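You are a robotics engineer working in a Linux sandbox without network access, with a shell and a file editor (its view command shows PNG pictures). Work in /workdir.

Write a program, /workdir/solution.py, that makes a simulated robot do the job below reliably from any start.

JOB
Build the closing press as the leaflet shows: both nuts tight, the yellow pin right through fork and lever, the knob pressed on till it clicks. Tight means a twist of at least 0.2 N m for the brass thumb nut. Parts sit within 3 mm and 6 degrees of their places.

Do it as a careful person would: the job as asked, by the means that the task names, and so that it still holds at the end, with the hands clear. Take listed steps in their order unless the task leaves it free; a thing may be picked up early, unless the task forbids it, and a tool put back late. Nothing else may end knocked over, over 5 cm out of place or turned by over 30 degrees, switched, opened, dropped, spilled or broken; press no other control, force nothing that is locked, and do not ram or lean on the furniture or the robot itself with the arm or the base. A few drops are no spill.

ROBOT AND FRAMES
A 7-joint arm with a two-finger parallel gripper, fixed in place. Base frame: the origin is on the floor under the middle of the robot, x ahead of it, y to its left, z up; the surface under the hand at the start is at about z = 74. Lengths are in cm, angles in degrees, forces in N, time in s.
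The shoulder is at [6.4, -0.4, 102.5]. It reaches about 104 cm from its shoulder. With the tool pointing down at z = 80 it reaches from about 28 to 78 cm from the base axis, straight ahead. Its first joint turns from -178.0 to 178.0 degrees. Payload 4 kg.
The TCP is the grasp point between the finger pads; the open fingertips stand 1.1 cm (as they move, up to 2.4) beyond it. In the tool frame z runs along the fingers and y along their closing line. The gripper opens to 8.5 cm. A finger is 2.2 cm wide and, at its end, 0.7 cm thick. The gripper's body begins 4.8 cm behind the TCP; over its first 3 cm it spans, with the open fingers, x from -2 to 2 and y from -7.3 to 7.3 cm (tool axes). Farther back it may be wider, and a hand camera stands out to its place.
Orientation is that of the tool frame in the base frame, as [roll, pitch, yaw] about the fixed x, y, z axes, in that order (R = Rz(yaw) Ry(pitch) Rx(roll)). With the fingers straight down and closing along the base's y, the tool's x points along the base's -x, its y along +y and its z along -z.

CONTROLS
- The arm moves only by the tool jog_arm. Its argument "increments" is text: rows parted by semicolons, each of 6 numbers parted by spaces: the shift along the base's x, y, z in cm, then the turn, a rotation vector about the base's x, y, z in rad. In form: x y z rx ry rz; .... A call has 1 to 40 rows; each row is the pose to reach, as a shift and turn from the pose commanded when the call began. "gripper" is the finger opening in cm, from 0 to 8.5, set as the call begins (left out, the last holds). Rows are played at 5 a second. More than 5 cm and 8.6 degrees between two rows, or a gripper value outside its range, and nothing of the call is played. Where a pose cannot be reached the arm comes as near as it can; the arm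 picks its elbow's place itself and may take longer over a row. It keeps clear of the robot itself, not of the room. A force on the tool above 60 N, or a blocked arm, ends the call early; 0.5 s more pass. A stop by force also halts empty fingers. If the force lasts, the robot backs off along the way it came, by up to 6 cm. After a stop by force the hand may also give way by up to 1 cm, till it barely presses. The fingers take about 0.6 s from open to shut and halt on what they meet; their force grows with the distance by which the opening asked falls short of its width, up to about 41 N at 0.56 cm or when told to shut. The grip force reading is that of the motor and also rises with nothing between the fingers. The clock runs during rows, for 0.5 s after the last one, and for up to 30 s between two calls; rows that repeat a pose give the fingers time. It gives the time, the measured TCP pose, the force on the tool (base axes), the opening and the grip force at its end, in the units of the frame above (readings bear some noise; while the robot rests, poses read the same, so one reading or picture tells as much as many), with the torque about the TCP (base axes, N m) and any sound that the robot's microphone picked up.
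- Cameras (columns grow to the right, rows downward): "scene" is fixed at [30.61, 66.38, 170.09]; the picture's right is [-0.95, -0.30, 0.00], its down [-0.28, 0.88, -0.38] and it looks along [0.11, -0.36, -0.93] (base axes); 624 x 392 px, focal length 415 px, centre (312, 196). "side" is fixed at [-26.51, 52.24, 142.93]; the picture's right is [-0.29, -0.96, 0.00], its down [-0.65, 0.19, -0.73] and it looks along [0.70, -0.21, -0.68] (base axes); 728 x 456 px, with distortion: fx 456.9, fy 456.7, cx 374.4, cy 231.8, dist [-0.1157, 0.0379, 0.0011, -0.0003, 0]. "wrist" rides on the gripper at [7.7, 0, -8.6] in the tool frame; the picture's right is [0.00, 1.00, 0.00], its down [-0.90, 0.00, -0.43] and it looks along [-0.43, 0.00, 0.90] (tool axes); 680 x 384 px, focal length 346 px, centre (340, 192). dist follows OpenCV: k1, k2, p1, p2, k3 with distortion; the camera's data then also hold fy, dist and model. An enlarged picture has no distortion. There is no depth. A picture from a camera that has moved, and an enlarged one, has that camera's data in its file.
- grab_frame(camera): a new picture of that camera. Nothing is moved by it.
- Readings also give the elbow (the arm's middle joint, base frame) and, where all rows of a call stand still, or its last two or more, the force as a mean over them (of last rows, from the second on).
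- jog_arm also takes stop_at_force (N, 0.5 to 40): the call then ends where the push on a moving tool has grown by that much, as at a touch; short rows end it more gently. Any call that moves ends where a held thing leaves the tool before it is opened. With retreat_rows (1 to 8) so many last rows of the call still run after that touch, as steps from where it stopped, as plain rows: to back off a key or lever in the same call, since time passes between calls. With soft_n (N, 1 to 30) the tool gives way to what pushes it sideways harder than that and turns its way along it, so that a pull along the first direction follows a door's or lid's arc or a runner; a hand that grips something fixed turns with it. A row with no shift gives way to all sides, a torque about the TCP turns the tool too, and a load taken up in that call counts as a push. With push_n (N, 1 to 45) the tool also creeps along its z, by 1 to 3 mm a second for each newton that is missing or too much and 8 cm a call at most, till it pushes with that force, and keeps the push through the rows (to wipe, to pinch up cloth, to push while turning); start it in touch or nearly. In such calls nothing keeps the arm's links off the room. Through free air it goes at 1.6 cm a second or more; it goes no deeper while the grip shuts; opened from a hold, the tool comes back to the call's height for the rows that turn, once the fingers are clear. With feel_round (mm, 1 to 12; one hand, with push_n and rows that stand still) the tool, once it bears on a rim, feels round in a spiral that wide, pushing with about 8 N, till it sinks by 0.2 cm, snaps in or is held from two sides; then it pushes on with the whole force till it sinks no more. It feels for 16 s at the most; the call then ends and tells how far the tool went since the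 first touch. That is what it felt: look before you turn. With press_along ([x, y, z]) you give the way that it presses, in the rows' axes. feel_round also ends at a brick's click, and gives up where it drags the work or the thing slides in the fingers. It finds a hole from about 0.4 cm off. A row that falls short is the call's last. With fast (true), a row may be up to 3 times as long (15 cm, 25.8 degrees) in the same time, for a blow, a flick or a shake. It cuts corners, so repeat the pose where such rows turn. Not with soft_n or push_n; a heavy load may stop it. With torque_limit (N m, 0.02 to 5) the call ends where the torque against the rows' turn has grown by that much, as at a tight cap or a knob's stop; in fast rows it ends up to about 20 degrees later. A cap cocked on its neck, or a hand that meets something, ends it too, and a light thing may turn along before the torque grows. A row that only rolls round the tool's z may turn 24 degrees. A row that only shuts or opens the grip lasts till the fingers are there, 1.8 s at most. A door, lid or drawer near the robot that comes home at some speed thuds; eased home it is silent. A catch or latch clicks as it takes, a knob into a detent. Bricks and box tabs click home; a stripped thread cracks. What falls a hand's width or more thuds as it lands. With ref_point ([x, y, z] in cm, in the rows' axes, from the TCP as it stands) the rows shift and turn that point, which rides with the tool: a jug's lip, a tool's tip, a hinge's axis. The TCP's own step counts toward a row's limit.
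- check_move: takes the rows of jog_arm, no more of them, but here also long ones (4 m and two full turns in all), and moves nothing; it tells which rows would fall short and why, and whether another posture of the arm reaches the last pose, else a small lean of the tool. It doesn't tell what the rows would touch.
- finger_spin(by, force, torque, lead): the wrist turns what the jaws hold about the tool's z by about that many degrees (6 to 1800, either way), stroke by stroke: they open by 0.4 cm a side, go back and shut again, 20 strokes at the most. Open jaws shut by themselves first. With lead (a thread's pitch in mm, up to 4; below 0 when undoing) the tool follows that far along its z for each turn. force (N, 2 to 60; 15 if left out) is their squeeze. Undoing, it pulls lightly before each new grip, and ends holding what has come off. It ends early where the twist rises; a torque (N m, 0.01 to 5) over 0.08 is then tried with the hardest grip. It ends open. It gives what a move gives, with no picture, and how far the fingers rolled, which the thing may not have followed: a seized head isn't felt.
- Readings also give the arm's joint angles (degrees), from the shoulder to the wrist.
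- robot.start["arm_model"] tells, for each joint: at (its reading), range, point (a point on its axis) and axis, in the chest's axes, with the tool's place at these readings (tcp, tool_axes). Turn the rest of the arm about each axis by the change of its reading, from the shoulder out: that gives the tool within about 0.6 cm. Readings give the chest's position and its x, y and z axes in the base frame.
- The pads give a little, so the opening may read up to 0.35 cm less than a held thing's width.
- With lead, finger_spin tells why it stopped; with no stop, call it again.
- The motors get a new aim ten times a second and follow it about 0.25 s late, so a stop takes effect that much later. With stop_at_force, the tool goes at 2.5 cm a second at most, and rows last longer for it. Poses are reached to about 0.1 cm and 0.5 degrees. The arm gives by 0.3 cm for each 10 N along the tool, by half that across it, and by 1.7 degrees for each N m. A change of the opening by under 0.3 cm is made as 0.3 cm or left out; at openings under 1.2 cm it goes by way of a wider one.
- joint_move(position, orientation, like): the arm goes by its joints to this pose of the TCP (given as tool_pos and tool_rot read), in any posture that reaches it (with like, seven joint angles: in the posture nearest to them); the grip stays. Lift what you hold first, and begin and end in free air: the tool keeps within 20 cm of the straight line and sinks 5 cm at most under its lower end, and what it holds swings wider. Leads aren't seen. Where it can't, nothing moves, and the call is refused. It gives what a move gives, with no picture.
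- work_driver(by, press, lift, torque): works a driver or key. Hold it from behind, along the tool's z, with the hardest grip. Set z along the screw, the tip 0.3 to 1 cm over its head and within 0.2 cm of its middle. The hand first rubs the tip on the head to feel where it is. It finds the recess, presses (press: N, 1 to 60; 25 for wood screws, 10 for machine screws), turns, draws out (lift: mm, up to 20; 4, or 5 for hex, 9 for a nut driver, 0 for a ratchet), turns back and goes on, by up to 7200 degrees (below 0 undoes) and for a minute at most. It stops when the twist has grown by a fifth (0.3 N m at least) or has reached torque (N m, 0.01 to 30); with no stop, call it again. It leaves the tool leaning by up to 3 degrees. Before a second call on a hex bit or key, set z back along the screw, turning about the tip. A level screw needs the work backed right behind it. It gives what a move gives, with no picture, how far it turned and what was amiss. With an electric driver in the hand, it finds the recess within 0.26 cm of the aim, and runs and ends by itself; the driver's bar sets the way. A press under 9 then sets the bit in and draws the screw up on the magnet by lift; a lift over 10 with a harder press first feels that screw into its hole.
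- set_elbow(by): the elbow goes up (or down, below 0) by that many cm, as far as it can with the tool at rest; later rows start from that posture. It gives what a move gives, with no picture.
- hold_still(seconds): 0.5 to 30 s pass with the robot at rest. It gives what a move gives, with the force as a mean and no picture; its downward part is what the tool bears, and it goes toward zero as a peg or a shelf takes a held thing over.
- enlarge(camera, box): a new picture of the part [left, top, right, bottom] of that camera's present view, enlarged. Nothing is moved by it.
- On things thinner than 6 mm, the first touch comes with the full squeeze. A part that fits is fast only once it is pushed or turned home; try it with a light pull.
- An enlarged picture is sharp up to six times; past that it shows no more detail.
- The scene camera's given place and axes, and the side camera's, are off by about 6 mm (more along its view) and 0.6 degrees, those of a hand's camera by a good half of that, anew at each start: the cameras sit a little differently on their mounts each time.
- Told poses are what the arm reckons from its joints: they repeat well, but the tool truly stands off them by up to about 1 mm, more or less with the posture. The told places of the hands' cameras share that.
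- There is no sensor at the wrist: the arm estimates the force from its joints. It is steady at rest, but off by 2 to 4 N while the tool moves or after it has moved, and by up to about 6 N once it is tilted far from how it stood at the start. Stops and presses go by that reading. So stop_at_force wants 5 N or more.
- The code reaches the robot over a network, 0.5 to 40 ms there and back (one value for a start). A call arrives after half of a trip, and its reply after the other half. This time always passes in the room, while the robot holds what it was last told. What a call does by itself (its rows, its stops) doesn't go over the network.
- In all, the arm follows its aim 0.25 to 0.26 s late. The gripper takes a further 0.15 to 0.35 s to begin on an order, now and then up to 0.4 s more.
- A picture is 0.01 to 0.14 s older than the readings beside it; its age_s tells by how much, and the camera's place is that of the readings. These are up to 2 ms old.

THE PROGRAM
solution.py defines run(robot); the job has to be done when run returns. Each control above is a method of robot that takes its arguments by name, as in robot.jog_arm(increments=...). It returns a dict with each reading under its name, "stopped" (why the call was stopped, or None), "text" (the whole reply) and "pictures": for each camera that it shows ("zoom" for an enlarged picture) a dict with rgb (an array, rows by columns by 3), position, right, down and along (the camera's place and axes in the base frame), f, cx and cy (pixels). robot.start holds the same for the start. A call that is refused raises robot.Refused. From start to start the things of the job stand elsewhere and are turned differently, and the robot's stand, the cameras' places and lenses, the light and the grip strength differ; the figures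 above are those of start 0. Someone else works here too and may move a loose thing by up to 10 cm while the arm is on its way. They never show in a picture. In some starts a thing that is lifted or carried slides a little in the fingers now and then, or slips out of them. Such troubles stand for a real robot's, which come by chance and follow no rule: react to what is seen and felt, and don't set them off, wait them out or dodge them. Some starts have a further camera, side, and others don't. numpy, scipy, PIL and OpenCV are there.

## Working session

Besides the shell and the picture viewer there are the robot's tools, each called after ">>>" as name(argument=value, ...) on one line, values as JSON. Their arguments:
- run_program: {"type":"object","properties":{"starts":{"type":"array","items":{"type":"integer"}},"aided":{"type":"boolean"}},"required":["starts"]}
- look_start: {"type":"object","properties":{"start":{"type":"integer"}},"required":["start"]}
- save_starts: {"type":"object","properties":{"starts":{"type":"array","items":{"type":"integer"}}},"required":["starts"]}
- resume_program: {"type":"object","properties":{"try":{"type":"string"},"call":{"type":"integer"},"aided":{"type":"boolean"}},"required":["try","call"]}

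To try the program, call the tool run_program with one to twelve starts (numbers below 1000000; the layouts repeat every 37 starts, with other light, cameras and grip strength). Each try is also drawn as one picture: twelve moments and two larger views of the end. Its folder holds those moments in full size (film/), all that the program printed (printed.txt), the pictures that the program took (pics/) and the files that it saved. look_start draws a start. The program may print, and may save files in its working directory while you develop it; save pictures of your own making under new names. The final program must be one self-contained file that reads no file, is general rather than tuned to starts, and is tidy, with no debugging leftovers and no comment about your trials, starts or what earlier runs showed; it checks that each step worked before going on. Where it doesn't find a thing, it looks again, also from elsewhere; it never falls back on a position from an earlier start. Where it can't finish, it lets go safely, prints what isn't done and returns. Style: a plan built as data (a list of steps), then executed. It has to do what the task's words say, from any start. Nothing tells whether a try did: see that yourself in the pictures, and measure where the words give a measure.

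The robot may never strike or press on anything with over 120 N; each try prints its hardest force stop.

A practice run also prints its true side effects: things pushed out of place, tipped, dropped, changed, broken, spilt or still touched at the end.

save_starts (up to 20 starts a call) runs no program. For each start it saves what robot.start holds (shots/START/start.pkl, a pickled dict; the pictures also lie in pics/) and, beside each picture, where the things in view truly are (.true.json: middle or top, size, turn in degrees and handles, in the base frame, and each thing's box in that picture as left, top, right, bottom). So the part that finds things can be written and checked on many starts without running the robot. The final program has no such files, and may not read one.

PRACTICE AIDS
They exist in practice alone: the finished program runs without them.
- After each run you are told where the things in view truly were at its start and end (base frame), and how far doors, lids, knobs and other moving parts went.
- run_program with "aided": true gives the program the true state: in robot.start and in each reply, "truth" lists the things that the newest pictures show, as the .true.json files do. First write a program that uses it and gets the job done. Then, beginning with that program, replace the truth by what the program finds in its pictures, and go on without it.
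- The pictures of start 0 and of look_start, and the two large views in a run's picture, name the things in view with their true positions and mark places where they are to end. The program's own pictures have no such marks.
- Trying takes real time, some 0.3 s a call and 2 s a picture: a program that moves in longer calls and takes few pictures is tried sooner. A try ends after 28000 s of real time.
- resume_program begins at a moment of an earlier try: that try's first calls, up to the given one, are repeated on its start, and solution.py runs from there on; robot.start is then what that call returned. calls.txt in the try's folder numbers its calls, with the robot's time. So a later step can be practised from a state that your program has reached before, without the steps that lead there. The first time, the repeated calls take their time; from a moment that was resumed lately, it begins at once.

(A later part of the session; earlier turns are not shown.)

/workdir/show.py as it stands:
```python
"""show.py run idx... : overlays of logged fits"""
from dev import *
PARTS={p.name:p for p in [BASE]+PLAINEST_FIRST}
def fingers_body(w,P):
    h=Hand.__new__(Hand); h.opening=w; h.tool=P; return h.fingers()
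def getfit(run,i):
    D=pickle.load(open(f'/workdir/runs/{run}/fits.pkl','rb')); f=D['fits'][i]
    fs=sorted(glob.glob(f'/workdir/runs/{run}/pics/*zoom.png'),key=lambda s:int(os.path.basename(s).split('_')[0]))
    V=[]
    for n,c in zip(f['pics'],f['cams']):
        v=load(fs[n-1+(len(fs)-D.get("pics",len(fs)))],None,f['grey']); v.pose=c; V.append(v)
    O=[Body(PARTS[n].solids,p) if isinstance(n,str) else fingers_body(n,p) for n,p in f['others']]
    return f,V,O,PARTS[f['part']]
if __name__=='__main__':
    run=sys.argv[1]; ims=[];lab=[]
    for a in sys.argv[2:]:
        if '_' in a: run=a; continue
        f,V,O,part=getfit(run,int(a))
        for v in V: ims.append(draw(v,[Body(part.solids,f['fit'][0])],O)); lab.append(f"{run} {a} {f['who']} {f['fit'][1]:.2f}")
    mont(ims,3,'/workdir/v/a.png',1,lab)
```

View /workdir/v/a.png

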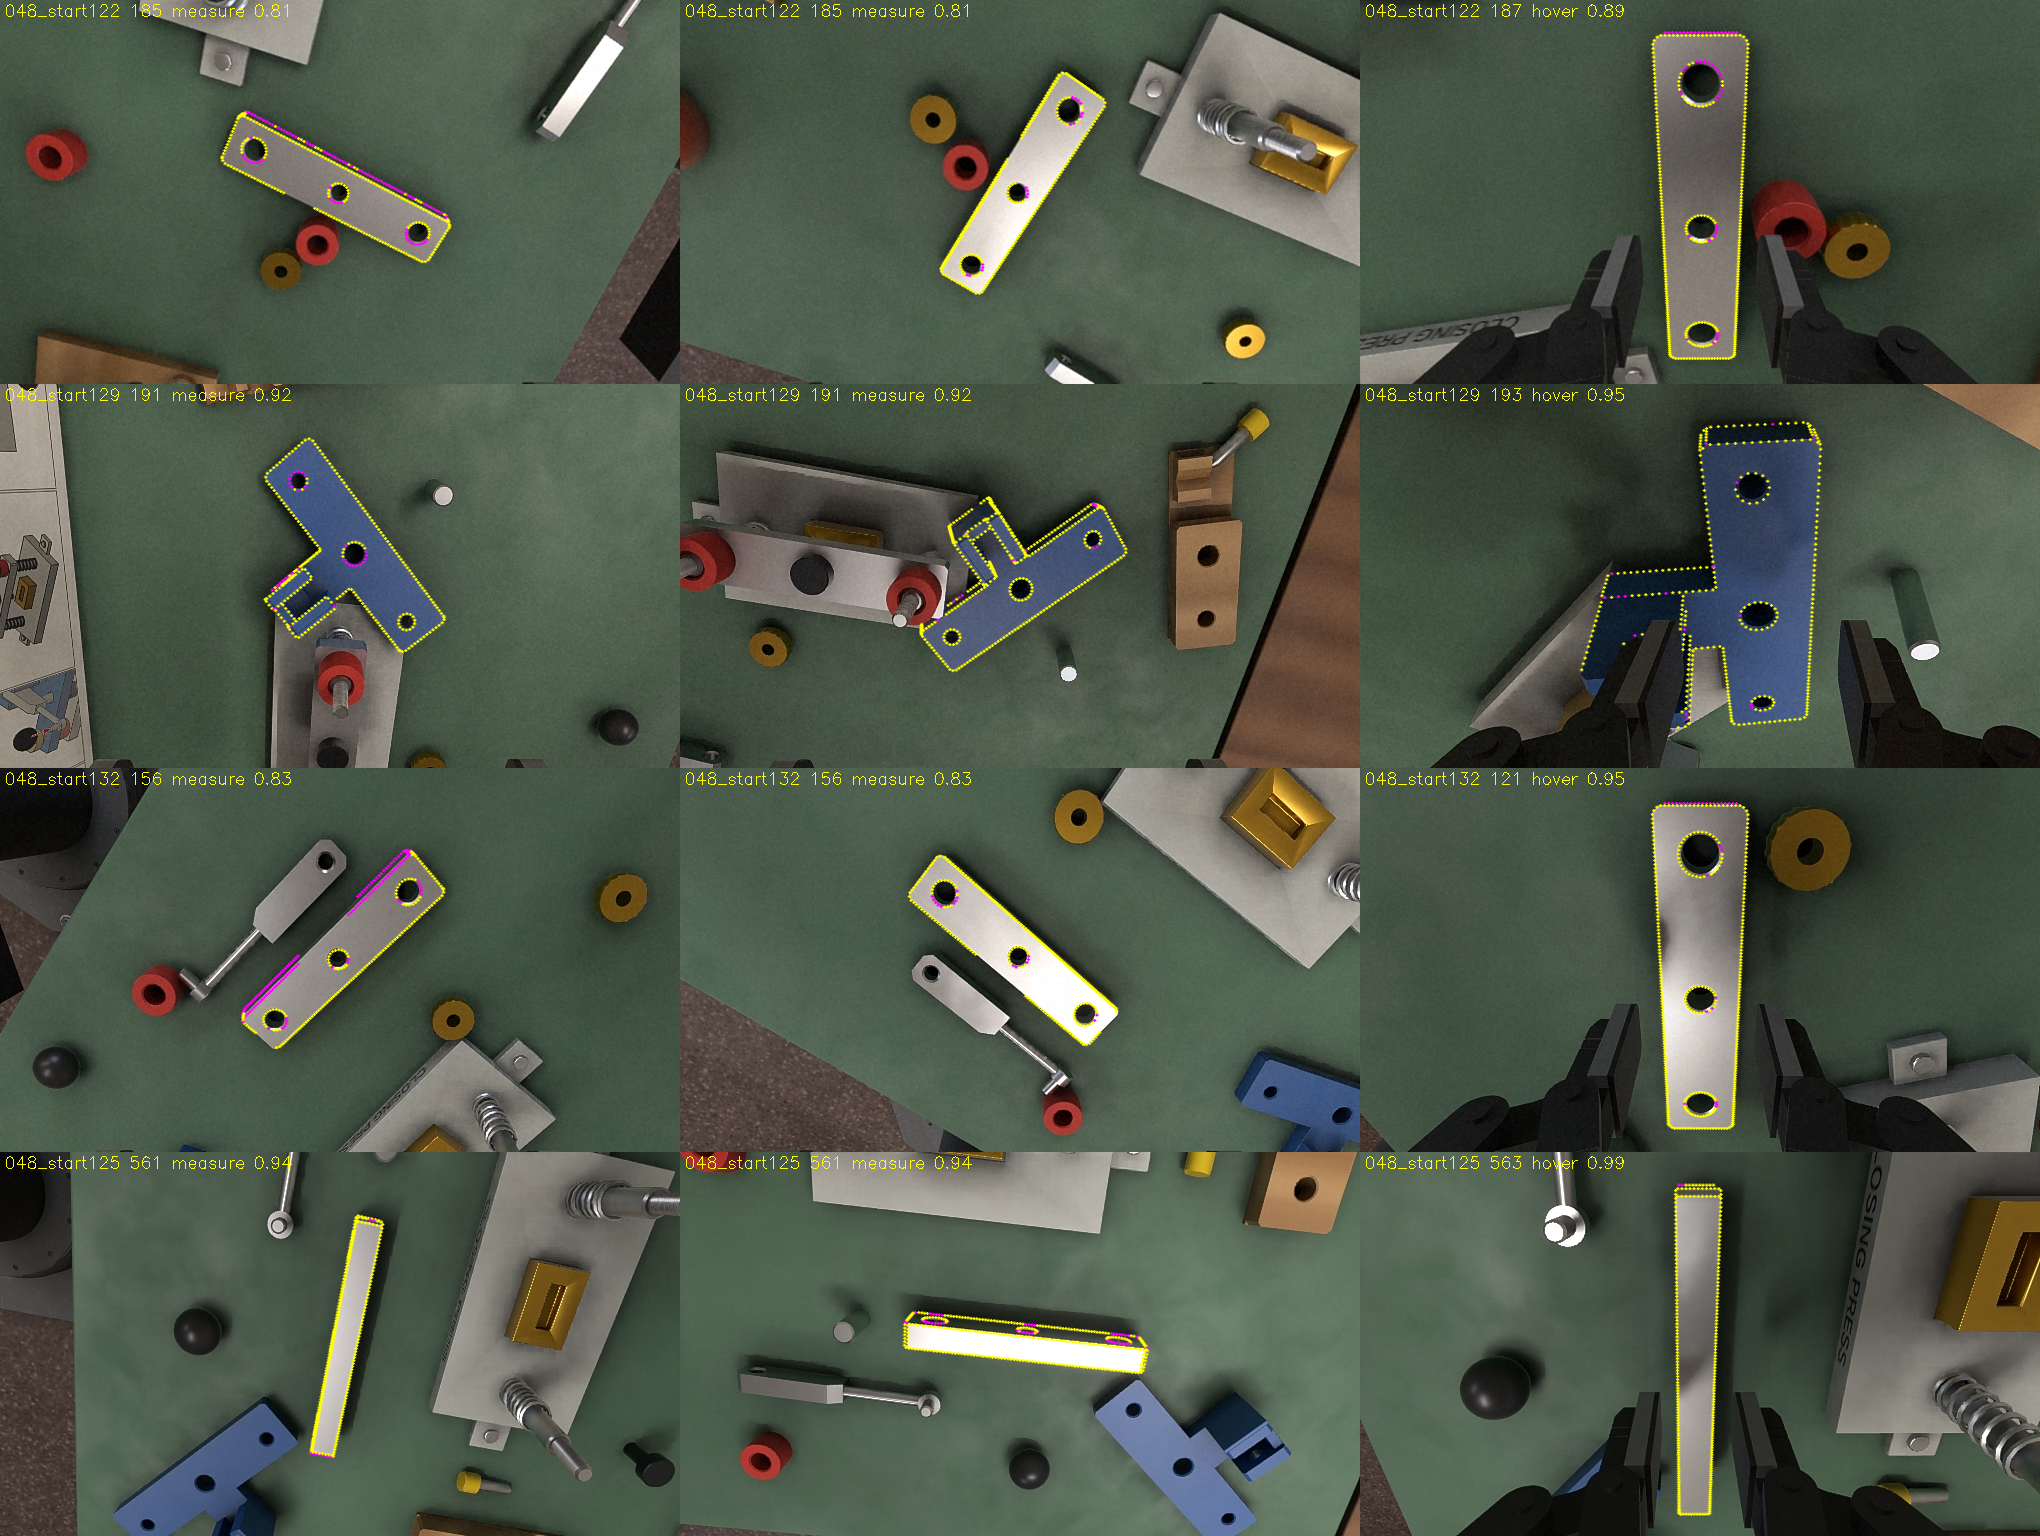

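```bash
cd /workdir && grep "pinch<.*stop_at_force\|grip fetch\|grip shift" runs/048_start129/log.txt | tail -12 | sed 's/<fetch.*{/ {/' | cut -c1-150; grep -A1 "^STAGE" runs/048_start125/log.txt | grep -v "^--" | head -12 | cut -c1-150;  grep -A1 "^STAGE" runs/048_start129/log.txt | grep -v "^--" | head -6 | cut -c1-150; cat t_cl.py; cat dd.py
```

```text
 grip fetch bridge cost 91 pick [127.  20.  15.] place [73. 17. -5.] r 53.836 12502 cpu 0.469
  #414 t798  pinch<take {'stop_at_force': 7} p[39.96, 41.86, 81.66] F[0.0, -2.5, 0.9] w4.64 q3=-35 q7=124 stopped in row 3: touch 
 grip fetch bridge cost 105 pick [-53.  28.  21.] place [-107.   27.   -8.] r 53.958 12502 cpu 0.415
  #425 t814  pinch<take {'stop_at_force': 7} p[40.18, 41.82, 81.33] F[1.3, -0.3, 0.1] w4.64 q3=-0 q7=-36 stopped in row 3: touch 
 grip fetch bridge cost 86 pick [-53.  16.  12.] place [-107.   12.   -4.] r 53.755 12503 cpu 0.403
  #436 t833  pinch<take {'stop_at_force': 7} p[39.89, 41.83, 81.72] F[1.8, -3.0, 1.1] w4.64 q3=4 q7=-37 stopped in row 3: touch 
 grip fetch bridge cost 91 pick [127.  20.  15.] place [73. 17. -5.] r 53.844 12501 cpu 0.396
  #447 t848  pinch<take {'stop_at_force': 7} p[39.94, 41.87, 81.6] F[1.5, -1.7, 1.6] w4.64 q3=-35 q7=124 stopped in row 3: touch 
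 grip fetch bridge cost 105 pick [-53.  28.  21.] place [-107.   27.   -8.] r 53.963 12503 cpu 0.388
  #458 t864  pinch<take {'stop_at_force': 7} p[40.26, 41.81, 81.27] F[1.2, -1.5, 0.9] w4.64 q3=0 q7=-36 stopped in row 3: touch 
 grip fetch bridge cost 86 pick [-53.  16.  12.] place [-107.   12.   -4.] r 53.749 12503 cpu 0.368
  #469 t884  pinch<take {'stop_at_force': 7} p[39.78, 41.86, 81.74] F[-0.3, -2.1, 1.3] w4.64 q3=4 q7=-37 stopped in row 3: touch 
STAGE thumb nut [-24. -15.   0.]
 clearing grip ('cost 19', array([-21.,  -0.,   0.]), array([-6., -0.,  0.]), 'tilt', 0, 0) cpu 0.124
STAGE ram bar [  4.5 -11.    0. ]
 clearing grip ('cost 49', array([-51.,  -4.,  -3.]), array([84.,  5., -1.]), 'tilt', 90, 90) cpu 0.35
STAGE ram bar [22.75 -8.5   0.  ]
 clearing grip ('cost 33', array([84., -0., -0.]), array([14.,  0.,  0.]), 'tilt', 90, 90) cpu 0.221
STAGE ram bar [  4.5 -11.    0. ]
 clearing grip ('cost 33', array([13., -0., -0.]), array([84.,  0.,  0.]), 'tilt', 90, 90) cpu 0.226
STAGE ram bar [22.75 -8.5   0.  ]
 clearing grip ('cost 33', array([84., -0., -0.]), array([14.,  0.,  0.]), 'tilt', 90, 90) cpu 0.21
STAGE ram bar [  4.25 -11.25   0.  ]
 clearing grip ('cost 33', array([13., -0., -0.]), array([84.,  0.,  0.]), 'tilt', 90, 90) cpu 0.218
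STAGE ram bar [  5.25 -13.5    0.  ]
 clearing grip ('cost 82', array([-30.,   3.,   4.]), array([  5., -45.,   0.]), 'tilt', 90, 45) cpu 1.013
"""t_cl.py RUN STEP: offline clearings() and their grips on the first scan of that step"""
from dd import *
import show
run,step=sys.argv[1],int(sys.argv[2]); st=PLAN[step]; part=st.part
t=open(f'runs/{run}/log.txt').read(); m=re.search(rf'^STEP {step} .*?^STAGE',t,re.S|re.M)[0]
f,EV,O,_=show.getfit(run,int(re.findall(r' fit(\d+) measure',m)[-2])); n=f['pics'][-1]
V=[view(run,n+1+k) for k in range(12)]
d=pickle.load(open(f'runs/{run}/state_{step}.pkl','rb')); th=lambda L:[Thing(PARTS[n],p) for n,p in L]
b=Bench(None); b.frame=d['frame']; b.built=th(d['built']); thing=Thing(part,f['fit'][0]); b.loose=[thing]+[o for o in th(d['loose']) if o.part is not part]; b.scan=lambda:V
u=Builder.__new__(Builder); u.plan=PLAN; u.bench=b; around=b.obstacles(EV,thing)
for place,there in b.clearings(part):
    g=u.grip_for_clearing(st,thing,around,place,there); nxt=g and u.grip_for_seat(st,Thing(part,g.seat),there)
    print(apply(inv(b.frame),place[:3,3])[:2],g and (round(g.cost),round(yaw_of(inv(b.frame)@g.seat))),'then',nxt and round(nxt.cost))
"""helpers for drop-test runs: exams(run) -> list of dict(part, views, truth...)"""
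from dev import *
import re, ast
PARTS={p.name:p for p in [BASE]+PLAINEST_FIRST}
_C={}
def info(run):
    if run not in _C:
        D=pickle.load(open(f'/workdir/runs/{run}/fits.pkl','rb'))
        D['files']=sorted(glob.glob(f'/workdir/runs/{run}/pics/*zoom.png'),key=lambda s:int(os.path.basename(s).split('_')[0]))
        D.setdefault('grey',[f['grey'] for f in D['fits'] if f['grey'] is not None][0]); _C[run]=D
    return _C[run]
def view(run,n):
    D=info(run); return load(D['files'][n-1+len(D['files'])-D['pics']],D['mount'],D['grey'])
def exams(run,first_only=True):
    out=[];after=False
    for l in open(f'/workdir/runs/{run}/log.txt'):
        if l.startswith('DROPPED'): after=True
        m=re.match(r'EXAM (.*) pics (\d+) asked \[(.*?)\] found (.*) truth (.*)',l)
        if m and (after or not first_only):
            out.append(dict(run=run,part=m[1],pic=int(m[2]),asked=np.array(m[3].split(),float),found=ast.literal_eval(m[4]),truth=ast.literal_eval(m[5]))); after=False
    return out
def crop(v,p,cm=4,size=200):
    c=v.project(p); r=cm*v.scale(p); k=size/(2*r)
    M=np.array([[k,0,size/2-k*c[0]],[0,k,size/2-k*c[1]]]); return cv2.warpAffine(v.rgb[:,:,::-1],M,(size,size),flags=cv2.INTER_CUBIC)
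def sheet(rows,f='/workdir/v/a.png'):
    w=max(sum(i.shape[1] for i in r) for r in rows)
    cv2.imwrite(f,np.vstack([np.pad(np.hstack(r),((0,0),(0,w-sum(i.shape[1] for i in r)),(0,0))) for r in rows]))
RUNS=lambda p:sorted(os.path.basename(d) for d in glob.glob(f'/workdir/runs/{p}*'))
```

```bash
cd /workdir && ls && wc -l src/* && cat build.sh
```

```text
__pycache__
base3.npy
build.sh
c_data.py
c_one.py
c_pert.py
c_test.py
cal.pkl
cam.npy
cyc.sh
dd.py
dev.py
devlib.py
dl.sh
dr.sh
ex.py
fin.py
frames.pkl
k_centres.pkl
k_data.py
k_det.py
k_geo.py
k_low.py
k_tune.py
k_vis.py
keep_solution_040.py.txt
kl.sh
knob_data.pkl
lastfit.py
layouts.pkl
lg.sh
m1.py
m2.py
m3.py
m4.py
m5.py
m6.py
m7.py
m8.py
mont.py
mount10.npy
mount3.npy
n_data.py
n_det.py
nut_data.pkl
pics
res.sh
runs
shots
show.py
solution.py
src
st.sh
start0
sub.py
t_base.py
t_cl.py
t_col.py
t_id.py
t_knob.py
t_lay.py
t_lost.py
t_ng.py
t_nut.py
t_ob.py
t_ob2.py
t_plan.py
t_rank.py
t_rank2.py
t_rod.py
t_sh.py
t_sp.py
t_sp2.py
t_spot.py
t_sv.py
tr.sh
v
x
  240 src/10_geom.py
  136 src/20_models.py
  287 src/30_vision.py
   75 src/35_spot.py
  218 src/40_hand.py
  315 src/50_bench.py
  155 src/60_grip.py
  459 src/70_build.py
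 1885 total
#!/bin/bash
# usage: build.sh [extra dev files...]
cd /workdir
python3 - "$@" <<'P'
import glob,sys
files=sorted(glob.glob('src/*.py'))+sys.argv[1:]
open('solution.py','w').write('\n\n\n'.join(open(f).read().strip('\n') for f in files)+'\n')
P
python3 -m py_compile solution.py && wc -l solution.py
```

```bash
cd /workdir && cat src/50_bench*
```

```text
# ---------------------------------------------------------------- the bench

TABLE_GUESS = 74.0
OVER_FINGERS = (122, 0, 558, 245)  # the part of the wrist picture that the fingers stay out of
FINGERS = (110, 124, 570, 384)
WORK_AREA, WORK_HALF = (-3, -3, 0), (38, 30)  # round the base, in its frame
SHOWS = 0.55  # the least score of a thing that is really there
LEAFLETS_FROM, LEAFLET_SLOPE = 11, 2.05  # what stands that far behind the base is a leaflet, leaning back


Thing = namedtuple('Thing', 'part pose')


def body_of(thing):
    return Body(thing.part.solids, thing.pose)


def middle_of(thing):
    return apply(thing.pose, thing.part.middle)


def off_usual(part, at):
    """By how many degrees the part at that pose is tipped from its usual rest."""
    return abs(angle_between(at[:3, 2], Z) - angle_between(part.rests[0][:3, 2], Z))


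def is_usual(thing):
    return off_usual(*thing) < 15


def is_large(part):
    return np.ptp(part.skin) > 8


def ledges(thing):
    """The main top and the highest top of a thing, where others can come to lie: their poses and half sizes."""
    flats = [solid for solid in thing.part.solids if is_usual(thing) and not solid.curved and not solid.hole]
    tops = flats[:1] + sorted(flats, key=lambda solid: -(solid.mid + solid.half)[2])[:1]
    return [(thing.pose @ pose(solid.mid + solid.half * Z), solid.half) for solid in dict.fromkeys(tops)]


def better(tight, wide, part):
    """The fit with less freedom, unless the other one is clearly better."""
    return wide if wide.score > tight.score + 0.06 + max(solid.error for solid in part.solids) else tight


class Bench:
    """What the robot knows of the table, and the looks that it takes. `hint` is a part that has just left the hand."""

    def __init__(self, hand):
        self.hand = hand
        self.frame = pose(TABLE_GUESS * Z)
        self.built, self.loose, self.hint = [], [], None

    def look(self, point, twist, distance, lean=(0, 0, 0), **options):
        """A picture of that point from the travelling level or above, the tool leaning as far as the reach asks."""
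        ray = WRIST_CAMERA[:3, :3] @ unit(np.r_[np.reshape(OVER_FINGERS, (2, 2)).mean(0) - PICTURE / 2, FOCAL])
        for extra in sorted(range(-50, 41, 5), key=abs):
            tool = tool_pose(point, twist, np.add(lean, extra * Y)) @ pose(-WRIST_CAMERA[:3, 3] - distance * ray)
            along = tool[:3, :3] @ ray
            tool = shifted(tool, along * max(self.hand.ceiling - tool[2, 3], 0) / along[2])
            if reachable(tool):
                self.hand.travel(tool, **options)
                self.hand.lift_elbow()
                return self.hand.picture(OVER_FINGERS)
        raise Trouble('no place to look from')

    def find_base(self):
        hand = self.hand
        hand.ceiling = TABLE_GUESS + 40
        hand.unfold()
        first = azimuth(hand.aim[:3, 3])
        for bearing in (first + turn for turn in (0, 40, -40, 80, -80, 120, -120)):
            if abs(bearing) > 120:
                continue
            centre = pose(SHOULDER_AT * (X + Y) + TABLE_GUESS * Z, bearing * Z) @ pose(56 * X)
            wide = self.look(centre[:3, 3], 0, 66)
            for guess, score in Plan([wide], centre, (24, 40), 0.25).spot(BASE, pose(), 2):
                if score > 0.3 and self.confirm_base(guess):
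                    return
        raise Trouble('the base of the press is not to be seen')

    def confirm_base(self, guess):
        """Checks the guess from near by; then measures the base and the camera's mount together."""
        hand = self.hand
        if guess[:2, 1] @ (guess[:3, 3] - SHOULDER_AT)[:2] < 0:
            guess = turned(guess, 180 * Z)
        views = [self.look(guess[:3, 3], 0, 48)]
        fit = fit_body(views, Body(BASE.solids, guess), (1.2, 1.2, 0.6, 0, 0, 4))
        if fit.score < 0.6:
            return False
        hand.ceiling = fit.pose[2, 3] + 23
        middle = fit.pose[:3, 3] + 3 * Z
        views += [self.look(middle, *how) for how in (
            (-60, 42, -22 * X), (-100, 29), (0, 29, -25 * Y), (100, 29), (60, 42, 22 * X))]
        fingers = hand.picture(FINGERS)
        fingers.told = inv(hand.tool) @ fingers.told
        mount, frame, scores = calibrate(views, fingers, hand.opening, fit.pose)
        if min(scores) < 0.5:
            return False
        hand.mount, self.frame = mount, frame
        plate = apply(self.frame, [(x, y, PLATE) for x in (-3, 0, 3) for y in (-3, 3)])
        hand.grey = np.median([v.tones(v.project(plate)) for v in views], axis=(0, 1))
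        self.built = [Thing(BASE, self.frame)]
        return True

    def measure(self, views, guess):
        """Fits a guess to the views, lying flat or propped up. Gives how well it shows there, and the thing."""
        others = [body_of(o) for o in self.built + self.loose if 1 < gap(o.pose, guess.pose)[0] < 14]
        views = [view for view in views if view.shows(view.project(middle_of(guess)), -20)]
        turn = 0 if on_end(guess.pose) and not guess.part.fold else 5
        pivot = pose(middle_of(guess))
        flat, propped = (fit_body(views, body_of(guess), spread, others, pivot=pivot)
                         for spread in ((0.3, 0.3, 0.1, 0, 0, turn), (0.4, 0.4, 0.4, 8, 8, turn)))
        fit = better(flat, propped, guess.part)
        found = Thing(guess.part, fit.pose)
        if colour_share(views, body_of(found), others) <= 0.3:
            return 0, found
        belied = guess.part is NUT and is_usual(found) and not is_smooth_on_top(views, fit.pose)
        return fit.score * (0.6 if belied else 1), found

    def candidates(self, plans, part, rests, taken, most):
        """Where the part may lie in these ways, the likeliest first, leaving out the room of the things `taken`."""
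        def is_free(guess, level):
            middle = middle_of(guess)
            column = np.linspace([*middle[:2], level + 0.5], middle + 2 * Z, 5)
            return all(body_of(other).distance(column).min() > 0.3 for other in taken)

        found = []
        for plan, rest in itertools.product(plans, rests):
            guesses = [(Thing(part, at), merit) for at, merit in plan.spot(part, rest, 12) if merit > 0.18]
            for guess, merit in [pair for pair in guesses if is_free(pair[0], plan.corner[2, 3])][:most]:
                score, thing = self.measure(plan.views, guess)
                if score > 0.5 and self.is_borne(thing):
                    found.append((score + 0.8 * merit + 0.12 * is_usual(thing), thing))
        return [thing for _, thing in sorted(found, key=lambda pair: -pair[0])]

    def is_borne(self, thing):
        """Whether the thing reaches down to the table or to another thing, and not into the table."""
        skin = skin_of([thing])
        height = skin[:, 2].min() - self.frame[2, 3]
        gaps = [body_of(other).distance(skin).min() for other in self.built + self.loose]
        return height > -0.6 and min(height, *gaps) < 0.5

    def scan(self, twist=80):
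        """Views of the whole work area, each spot from two sides."""
        spots = [(x, y) for x in (-23, -2, 19) for y in (-16, 9)]
        return [self.look(apply(self.frame, [x, y, 0]), side * twist, 42)
                for side in (1, -1) for x, y in spots[::side]]

    def survey(self, wanted, twist=80):
        """Looks over the whole work area and notes where the wanted parts and the rack lie. Gives the views."""
        views = self.scan(twist)
        fine, coarse = (Plan(views, self.frame @ pose(WORK_AREA), WORK_HALF, cell) for cell in (0.14, 0.25))
        self.loose = []
        for part in PLAINEST_FIRST:
            count = [RACK, *wanted].count(part)
            if count:
                plan = coarse if is_large(part) else fine
                self.loose += self.candidates([plan], part, part.rests[:1], self.built + self.loose, count + 2)[:count]
        return views

    def likeliest(self, views, part, centre, half, taken):
        """Where the part may lie, whichever way up: on that patch of the table, or on top of another thing."""
        cell = 0.25 if is_large(part) else 0.14
        others = [other for other in self.loose if other.part is not part and self.measure(views, other)[0] > SHOWS]
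        plans = [Plan(views, self.frame @ pose(centre), half, cell)]
        plans += [Plan(views, top, size + 2, cell, on_mat=False)
                  for other in self.built + others for top, size in ledges(other)]
        return self.candidates(plans, part, part.rests, taken + others, 3)

    def whereabouts(self, part, wanted):
        """The places that are worth a closer look for the part: as noted, then from new looks over the table."""
        yield from [thing for thing in (self.hint, *self.loose) if thing and thing.part is part]
        for twist in (80, 35):
            yield from self.likeliest(self.survey(wanted, twist), part, WORK_AREA, WORK_HALF, self.built)[:3]

    def find(self, part, wanted):
        """The part as it lies, and points on what stands round it."""
        for thing in self.whereabouts(part, wanted):
            unsure, self.hint = thing is self.hint, None
            found, around = self.examine(thing, unsure)
            if found:
                return found, around
        raise GiveUp(f'the {part.name} is not to be seen')

    def examine(self, thing, unsure):
        """Looks at a noted thing from three sides, and again if it lies elsewhere.

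        Gives it as it lies now and what stands round it, or None twice.
        """
        part = thing.part
        for _ in range(3):
            middle, side = middle_of(thing), np.sign(self.hand.reply['joint angles'][6]) or 1
            views = [self.look(middle, side * twist, 33, gripper=WIDE_OPEN) for twist in (95, 0, -95)]
            self.loose = [other for other in self.loose if other.part is not part or gap(other.pose, thing.pose)[0] > 1]
            score, thing = self.identify(views, thing, unsure)
            if score < SHOWS:
                return None, None
            if np.linalg.norm(middle_of(thing) - middle) < 6:
                break
        self.loose.insert(0, thing)
        return thing, self.obstacles(views, thing)

    def identify(self, views, thing, unsure):
        """The thing where it is expected or, if that is in doubt, the best match round there; and how well it shows."""
        score, found = self.measure(views, thing)
        if unsure or score < 0.8:
            taken = self.built + [other for other in self.loose if other.part is thing.part]
            centre = apply(inv(self.frame), middle_of(thing)) * (X + Y)
            for guess in self.likeliest(views, thing.part, centre, (18, 18), taken)[:1]:
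                other_score, other = self.measure(views, guess)
                if other_score + 0.08 * is_usual(other) > score + 0.08 * is_usual(found) + 0.02:
                    return other_score, other
        return score, found

    def clearings(self, part):
        """Free places on the table within easy reach, the best first, each with what stands round it."""
        views = self.scan()
        plan = Plan(views, self.frame @ pose(WORK_AREA), WORK_HALF, 0.25)
        bare = np.min([plan.layer('mat', level)[0] for level in (0, 2, 3.8)], axis=0) > 0.45
        rows, columns = np.indices(bare.shape)
        places = apply(plan.corner, plan.cell * np.stack([columns, rows, 0 * rows], -1))
        room = np.minimum(plan.cell * cv2.distanceTransform(bare.astype(np.uint8), cv2.DIST_L2, 3),
                          clearance(places, skin_of(self.built + self.loose)))
        reach = np.linalg.norm((places - SHOULDER_AT)[..., :2], axis=-1)
        merit = np.minimum(room, np.ptp(part.skin) / 2 + 7) - 0.2 * np.abs(reach - 50).clip(6)
        merit -= 20 * (apply(inv(self.frame), places)[..., 1] > LEAFLETS_FROM - 5)
        for _ in range(4):
            place = self.frame.copy()
            place[:3, 3] = places.reshape(-1, 3)[merit.argmax()]
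            yield place, self.obstacles(views, Thing(part, place))
            merit -= 20 * (np.linalg.norm(places - place[:3, 3], axis=-1) < 8)

    def obstacles(self, views, thing):
        """Points on all that stands near the thing: the known bodies, and the room that no view sees through.

        Where the table ends, there are points below its level.
        """
        known = self.built + [other for other in self.loose if gap(other.pose, thing.pose)[0] < 30]
        steps, levels = np.arange(-14, 14.1, 0.4), np.arange(0.4, 16, 0.5)
        local = np.stack(np.meshgrid(steps, steps, levels, indexing='ij'), -1)
        local += apply(inv(self.frame), middle_of(thing)) * (X + Y)
        grid, behind = apply(self.frame, local), local[..., 1] > LEAFLETS_FROM
        seen, free, table = np.zeros((3, *grid.shape[:3]), int)
        for view in views:
            pixels = view.project(grid)
            shown = view.shows(pixels)
            columns, rows = np.rint(pixels[shown]).astype(int).T
            on_table, strange, pale = (mask[rows, columns] for mask in regions(view, map(body_of, known)))
            seen += shown
            table[shown] += on_table
            free[shown] += ~(strange | pale & behind[shown])
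        full = (seen > 1) & (free == 0)
        foot = full[:, :, :2].any(2)
        inside = 0.4 * cv2.distanceTransform(foot.astype(np.uint8), cv2.DIST_L2, 3)
        depth = steps - np.maximum.accumulate(np.where(free[:, :, :2].all(2), steps, -20), axis=1)
        full &= levels < (np.where(behind[:, :, 0], 1 + LEAFLET_SLOPE * depth, 6 + 1.4 * inside) * foot)[..., None]
        shell = full & ~ndimage.binary_erosion(full, border_value=1)
        void = grid[:, :, 0][table[:, :, 0] == 0] - Z
        bodies = skin_of(other for other in known if other is not thing)
        return np.vstack([grid[shell], void, bodies, shade_of(self.built)])

    def firm_only(self, around, thing):
        """The points round a thing, less those on small neighbours, which the fingers can push aside."""
        local = apply(inv(self.frame), around)
        close = np.linalg.norm((around - middle_of(thing))[:, :2], axis=1) < 6
        small = close & (local[:, 1] < LEAFLETS_FROM) & (local[:, 2] > 0)
        large = [other for other in self.loose if is_large(other.part) and other is not thing]
        return np.vstack([around[~small], skin_of(self.built + large), shade_of(self.built)])


def skin_of(things):
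    return np.vstack([apply(thing.pose, thing.part.skin) for thing in things])


def clearance(points, around):
    """How far each point is from the nearest one of `around`, as seen from above."""
    return KDTree(around[:, :2]).query(points[..., :2])[0]


def shade_of(press):
    """Points round the room under the press's upper parts, which the hand cannot enter from above."""
    frame, cell = press[0].pose, np.array([0.3, 0.3, 0.8])
    cells = np.rint(apply(inv(frame), skin_of(press)) / cell).astype(int)
    corner = cells.min(0)
    full = np.zeros(np.ptp(cells, axis=0) + 1, bool)
    full[tuple((cells[cells[:, 2] > 6] - corner).T)] = True
    full = np.logical_or.accumulate(full[..., ::-1], axis=2)[..., ::-1]
    return apply(frame, (np.argwhere(full & ~ndimage.binary_erosion(full)) + corner) * cell)


def regions(view, bodies):
    """Masks of a view: the table, things on it other than these bodies, and pale things beyond it."""
    def disc(size):
        return cv2.getStructuringElement(cv2.MORPH_ELLIPSE, (size, size))

    def opened(mask, size):
        return cv2.morphologyEx(mask.astype(np.uint8), cv2.MORPH_OPEN, disc(size))

    def hull(mask, pixels):
        cv2.fillConvexPoly(mask, cv2.convexHull(np.clip(pixels, -3000, 3000).astype(np.int32)), 1)

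    mat = opened(view.mask('mat'), 3)
    table, known = np.zeros((2, *mat.shape), np.uint8)
    patches = ndimage.label(opened(mat, 9))[0]
    large = (patches > 0) & (np.bincount(patches.flat)[patches] > 0.008 * mat.size)
    hull(table, np.argwhere(large)[:, ::-1] if large.any() else np.zeros((1, 2)))
    for body in bodies:
        for solid in body.solids:
            hull(known, view.project(apply(body.pose, solid.skin())))
    unknown = (1 - mat) & (1 - cv2.dilate(known, disc(13)))
    pale = opened(view.mask('steel') & (view.tones()[..., 2] - view.grey[2] > -0.4), 5)
    pale = cv2.morphologyEx(pale, cv2.MORPH_CLOSE, disc(61))
    return [mask.astype(bool) for mask in (table, opened(table & unknown, 7), opened(pale & unknown, 7))]
```

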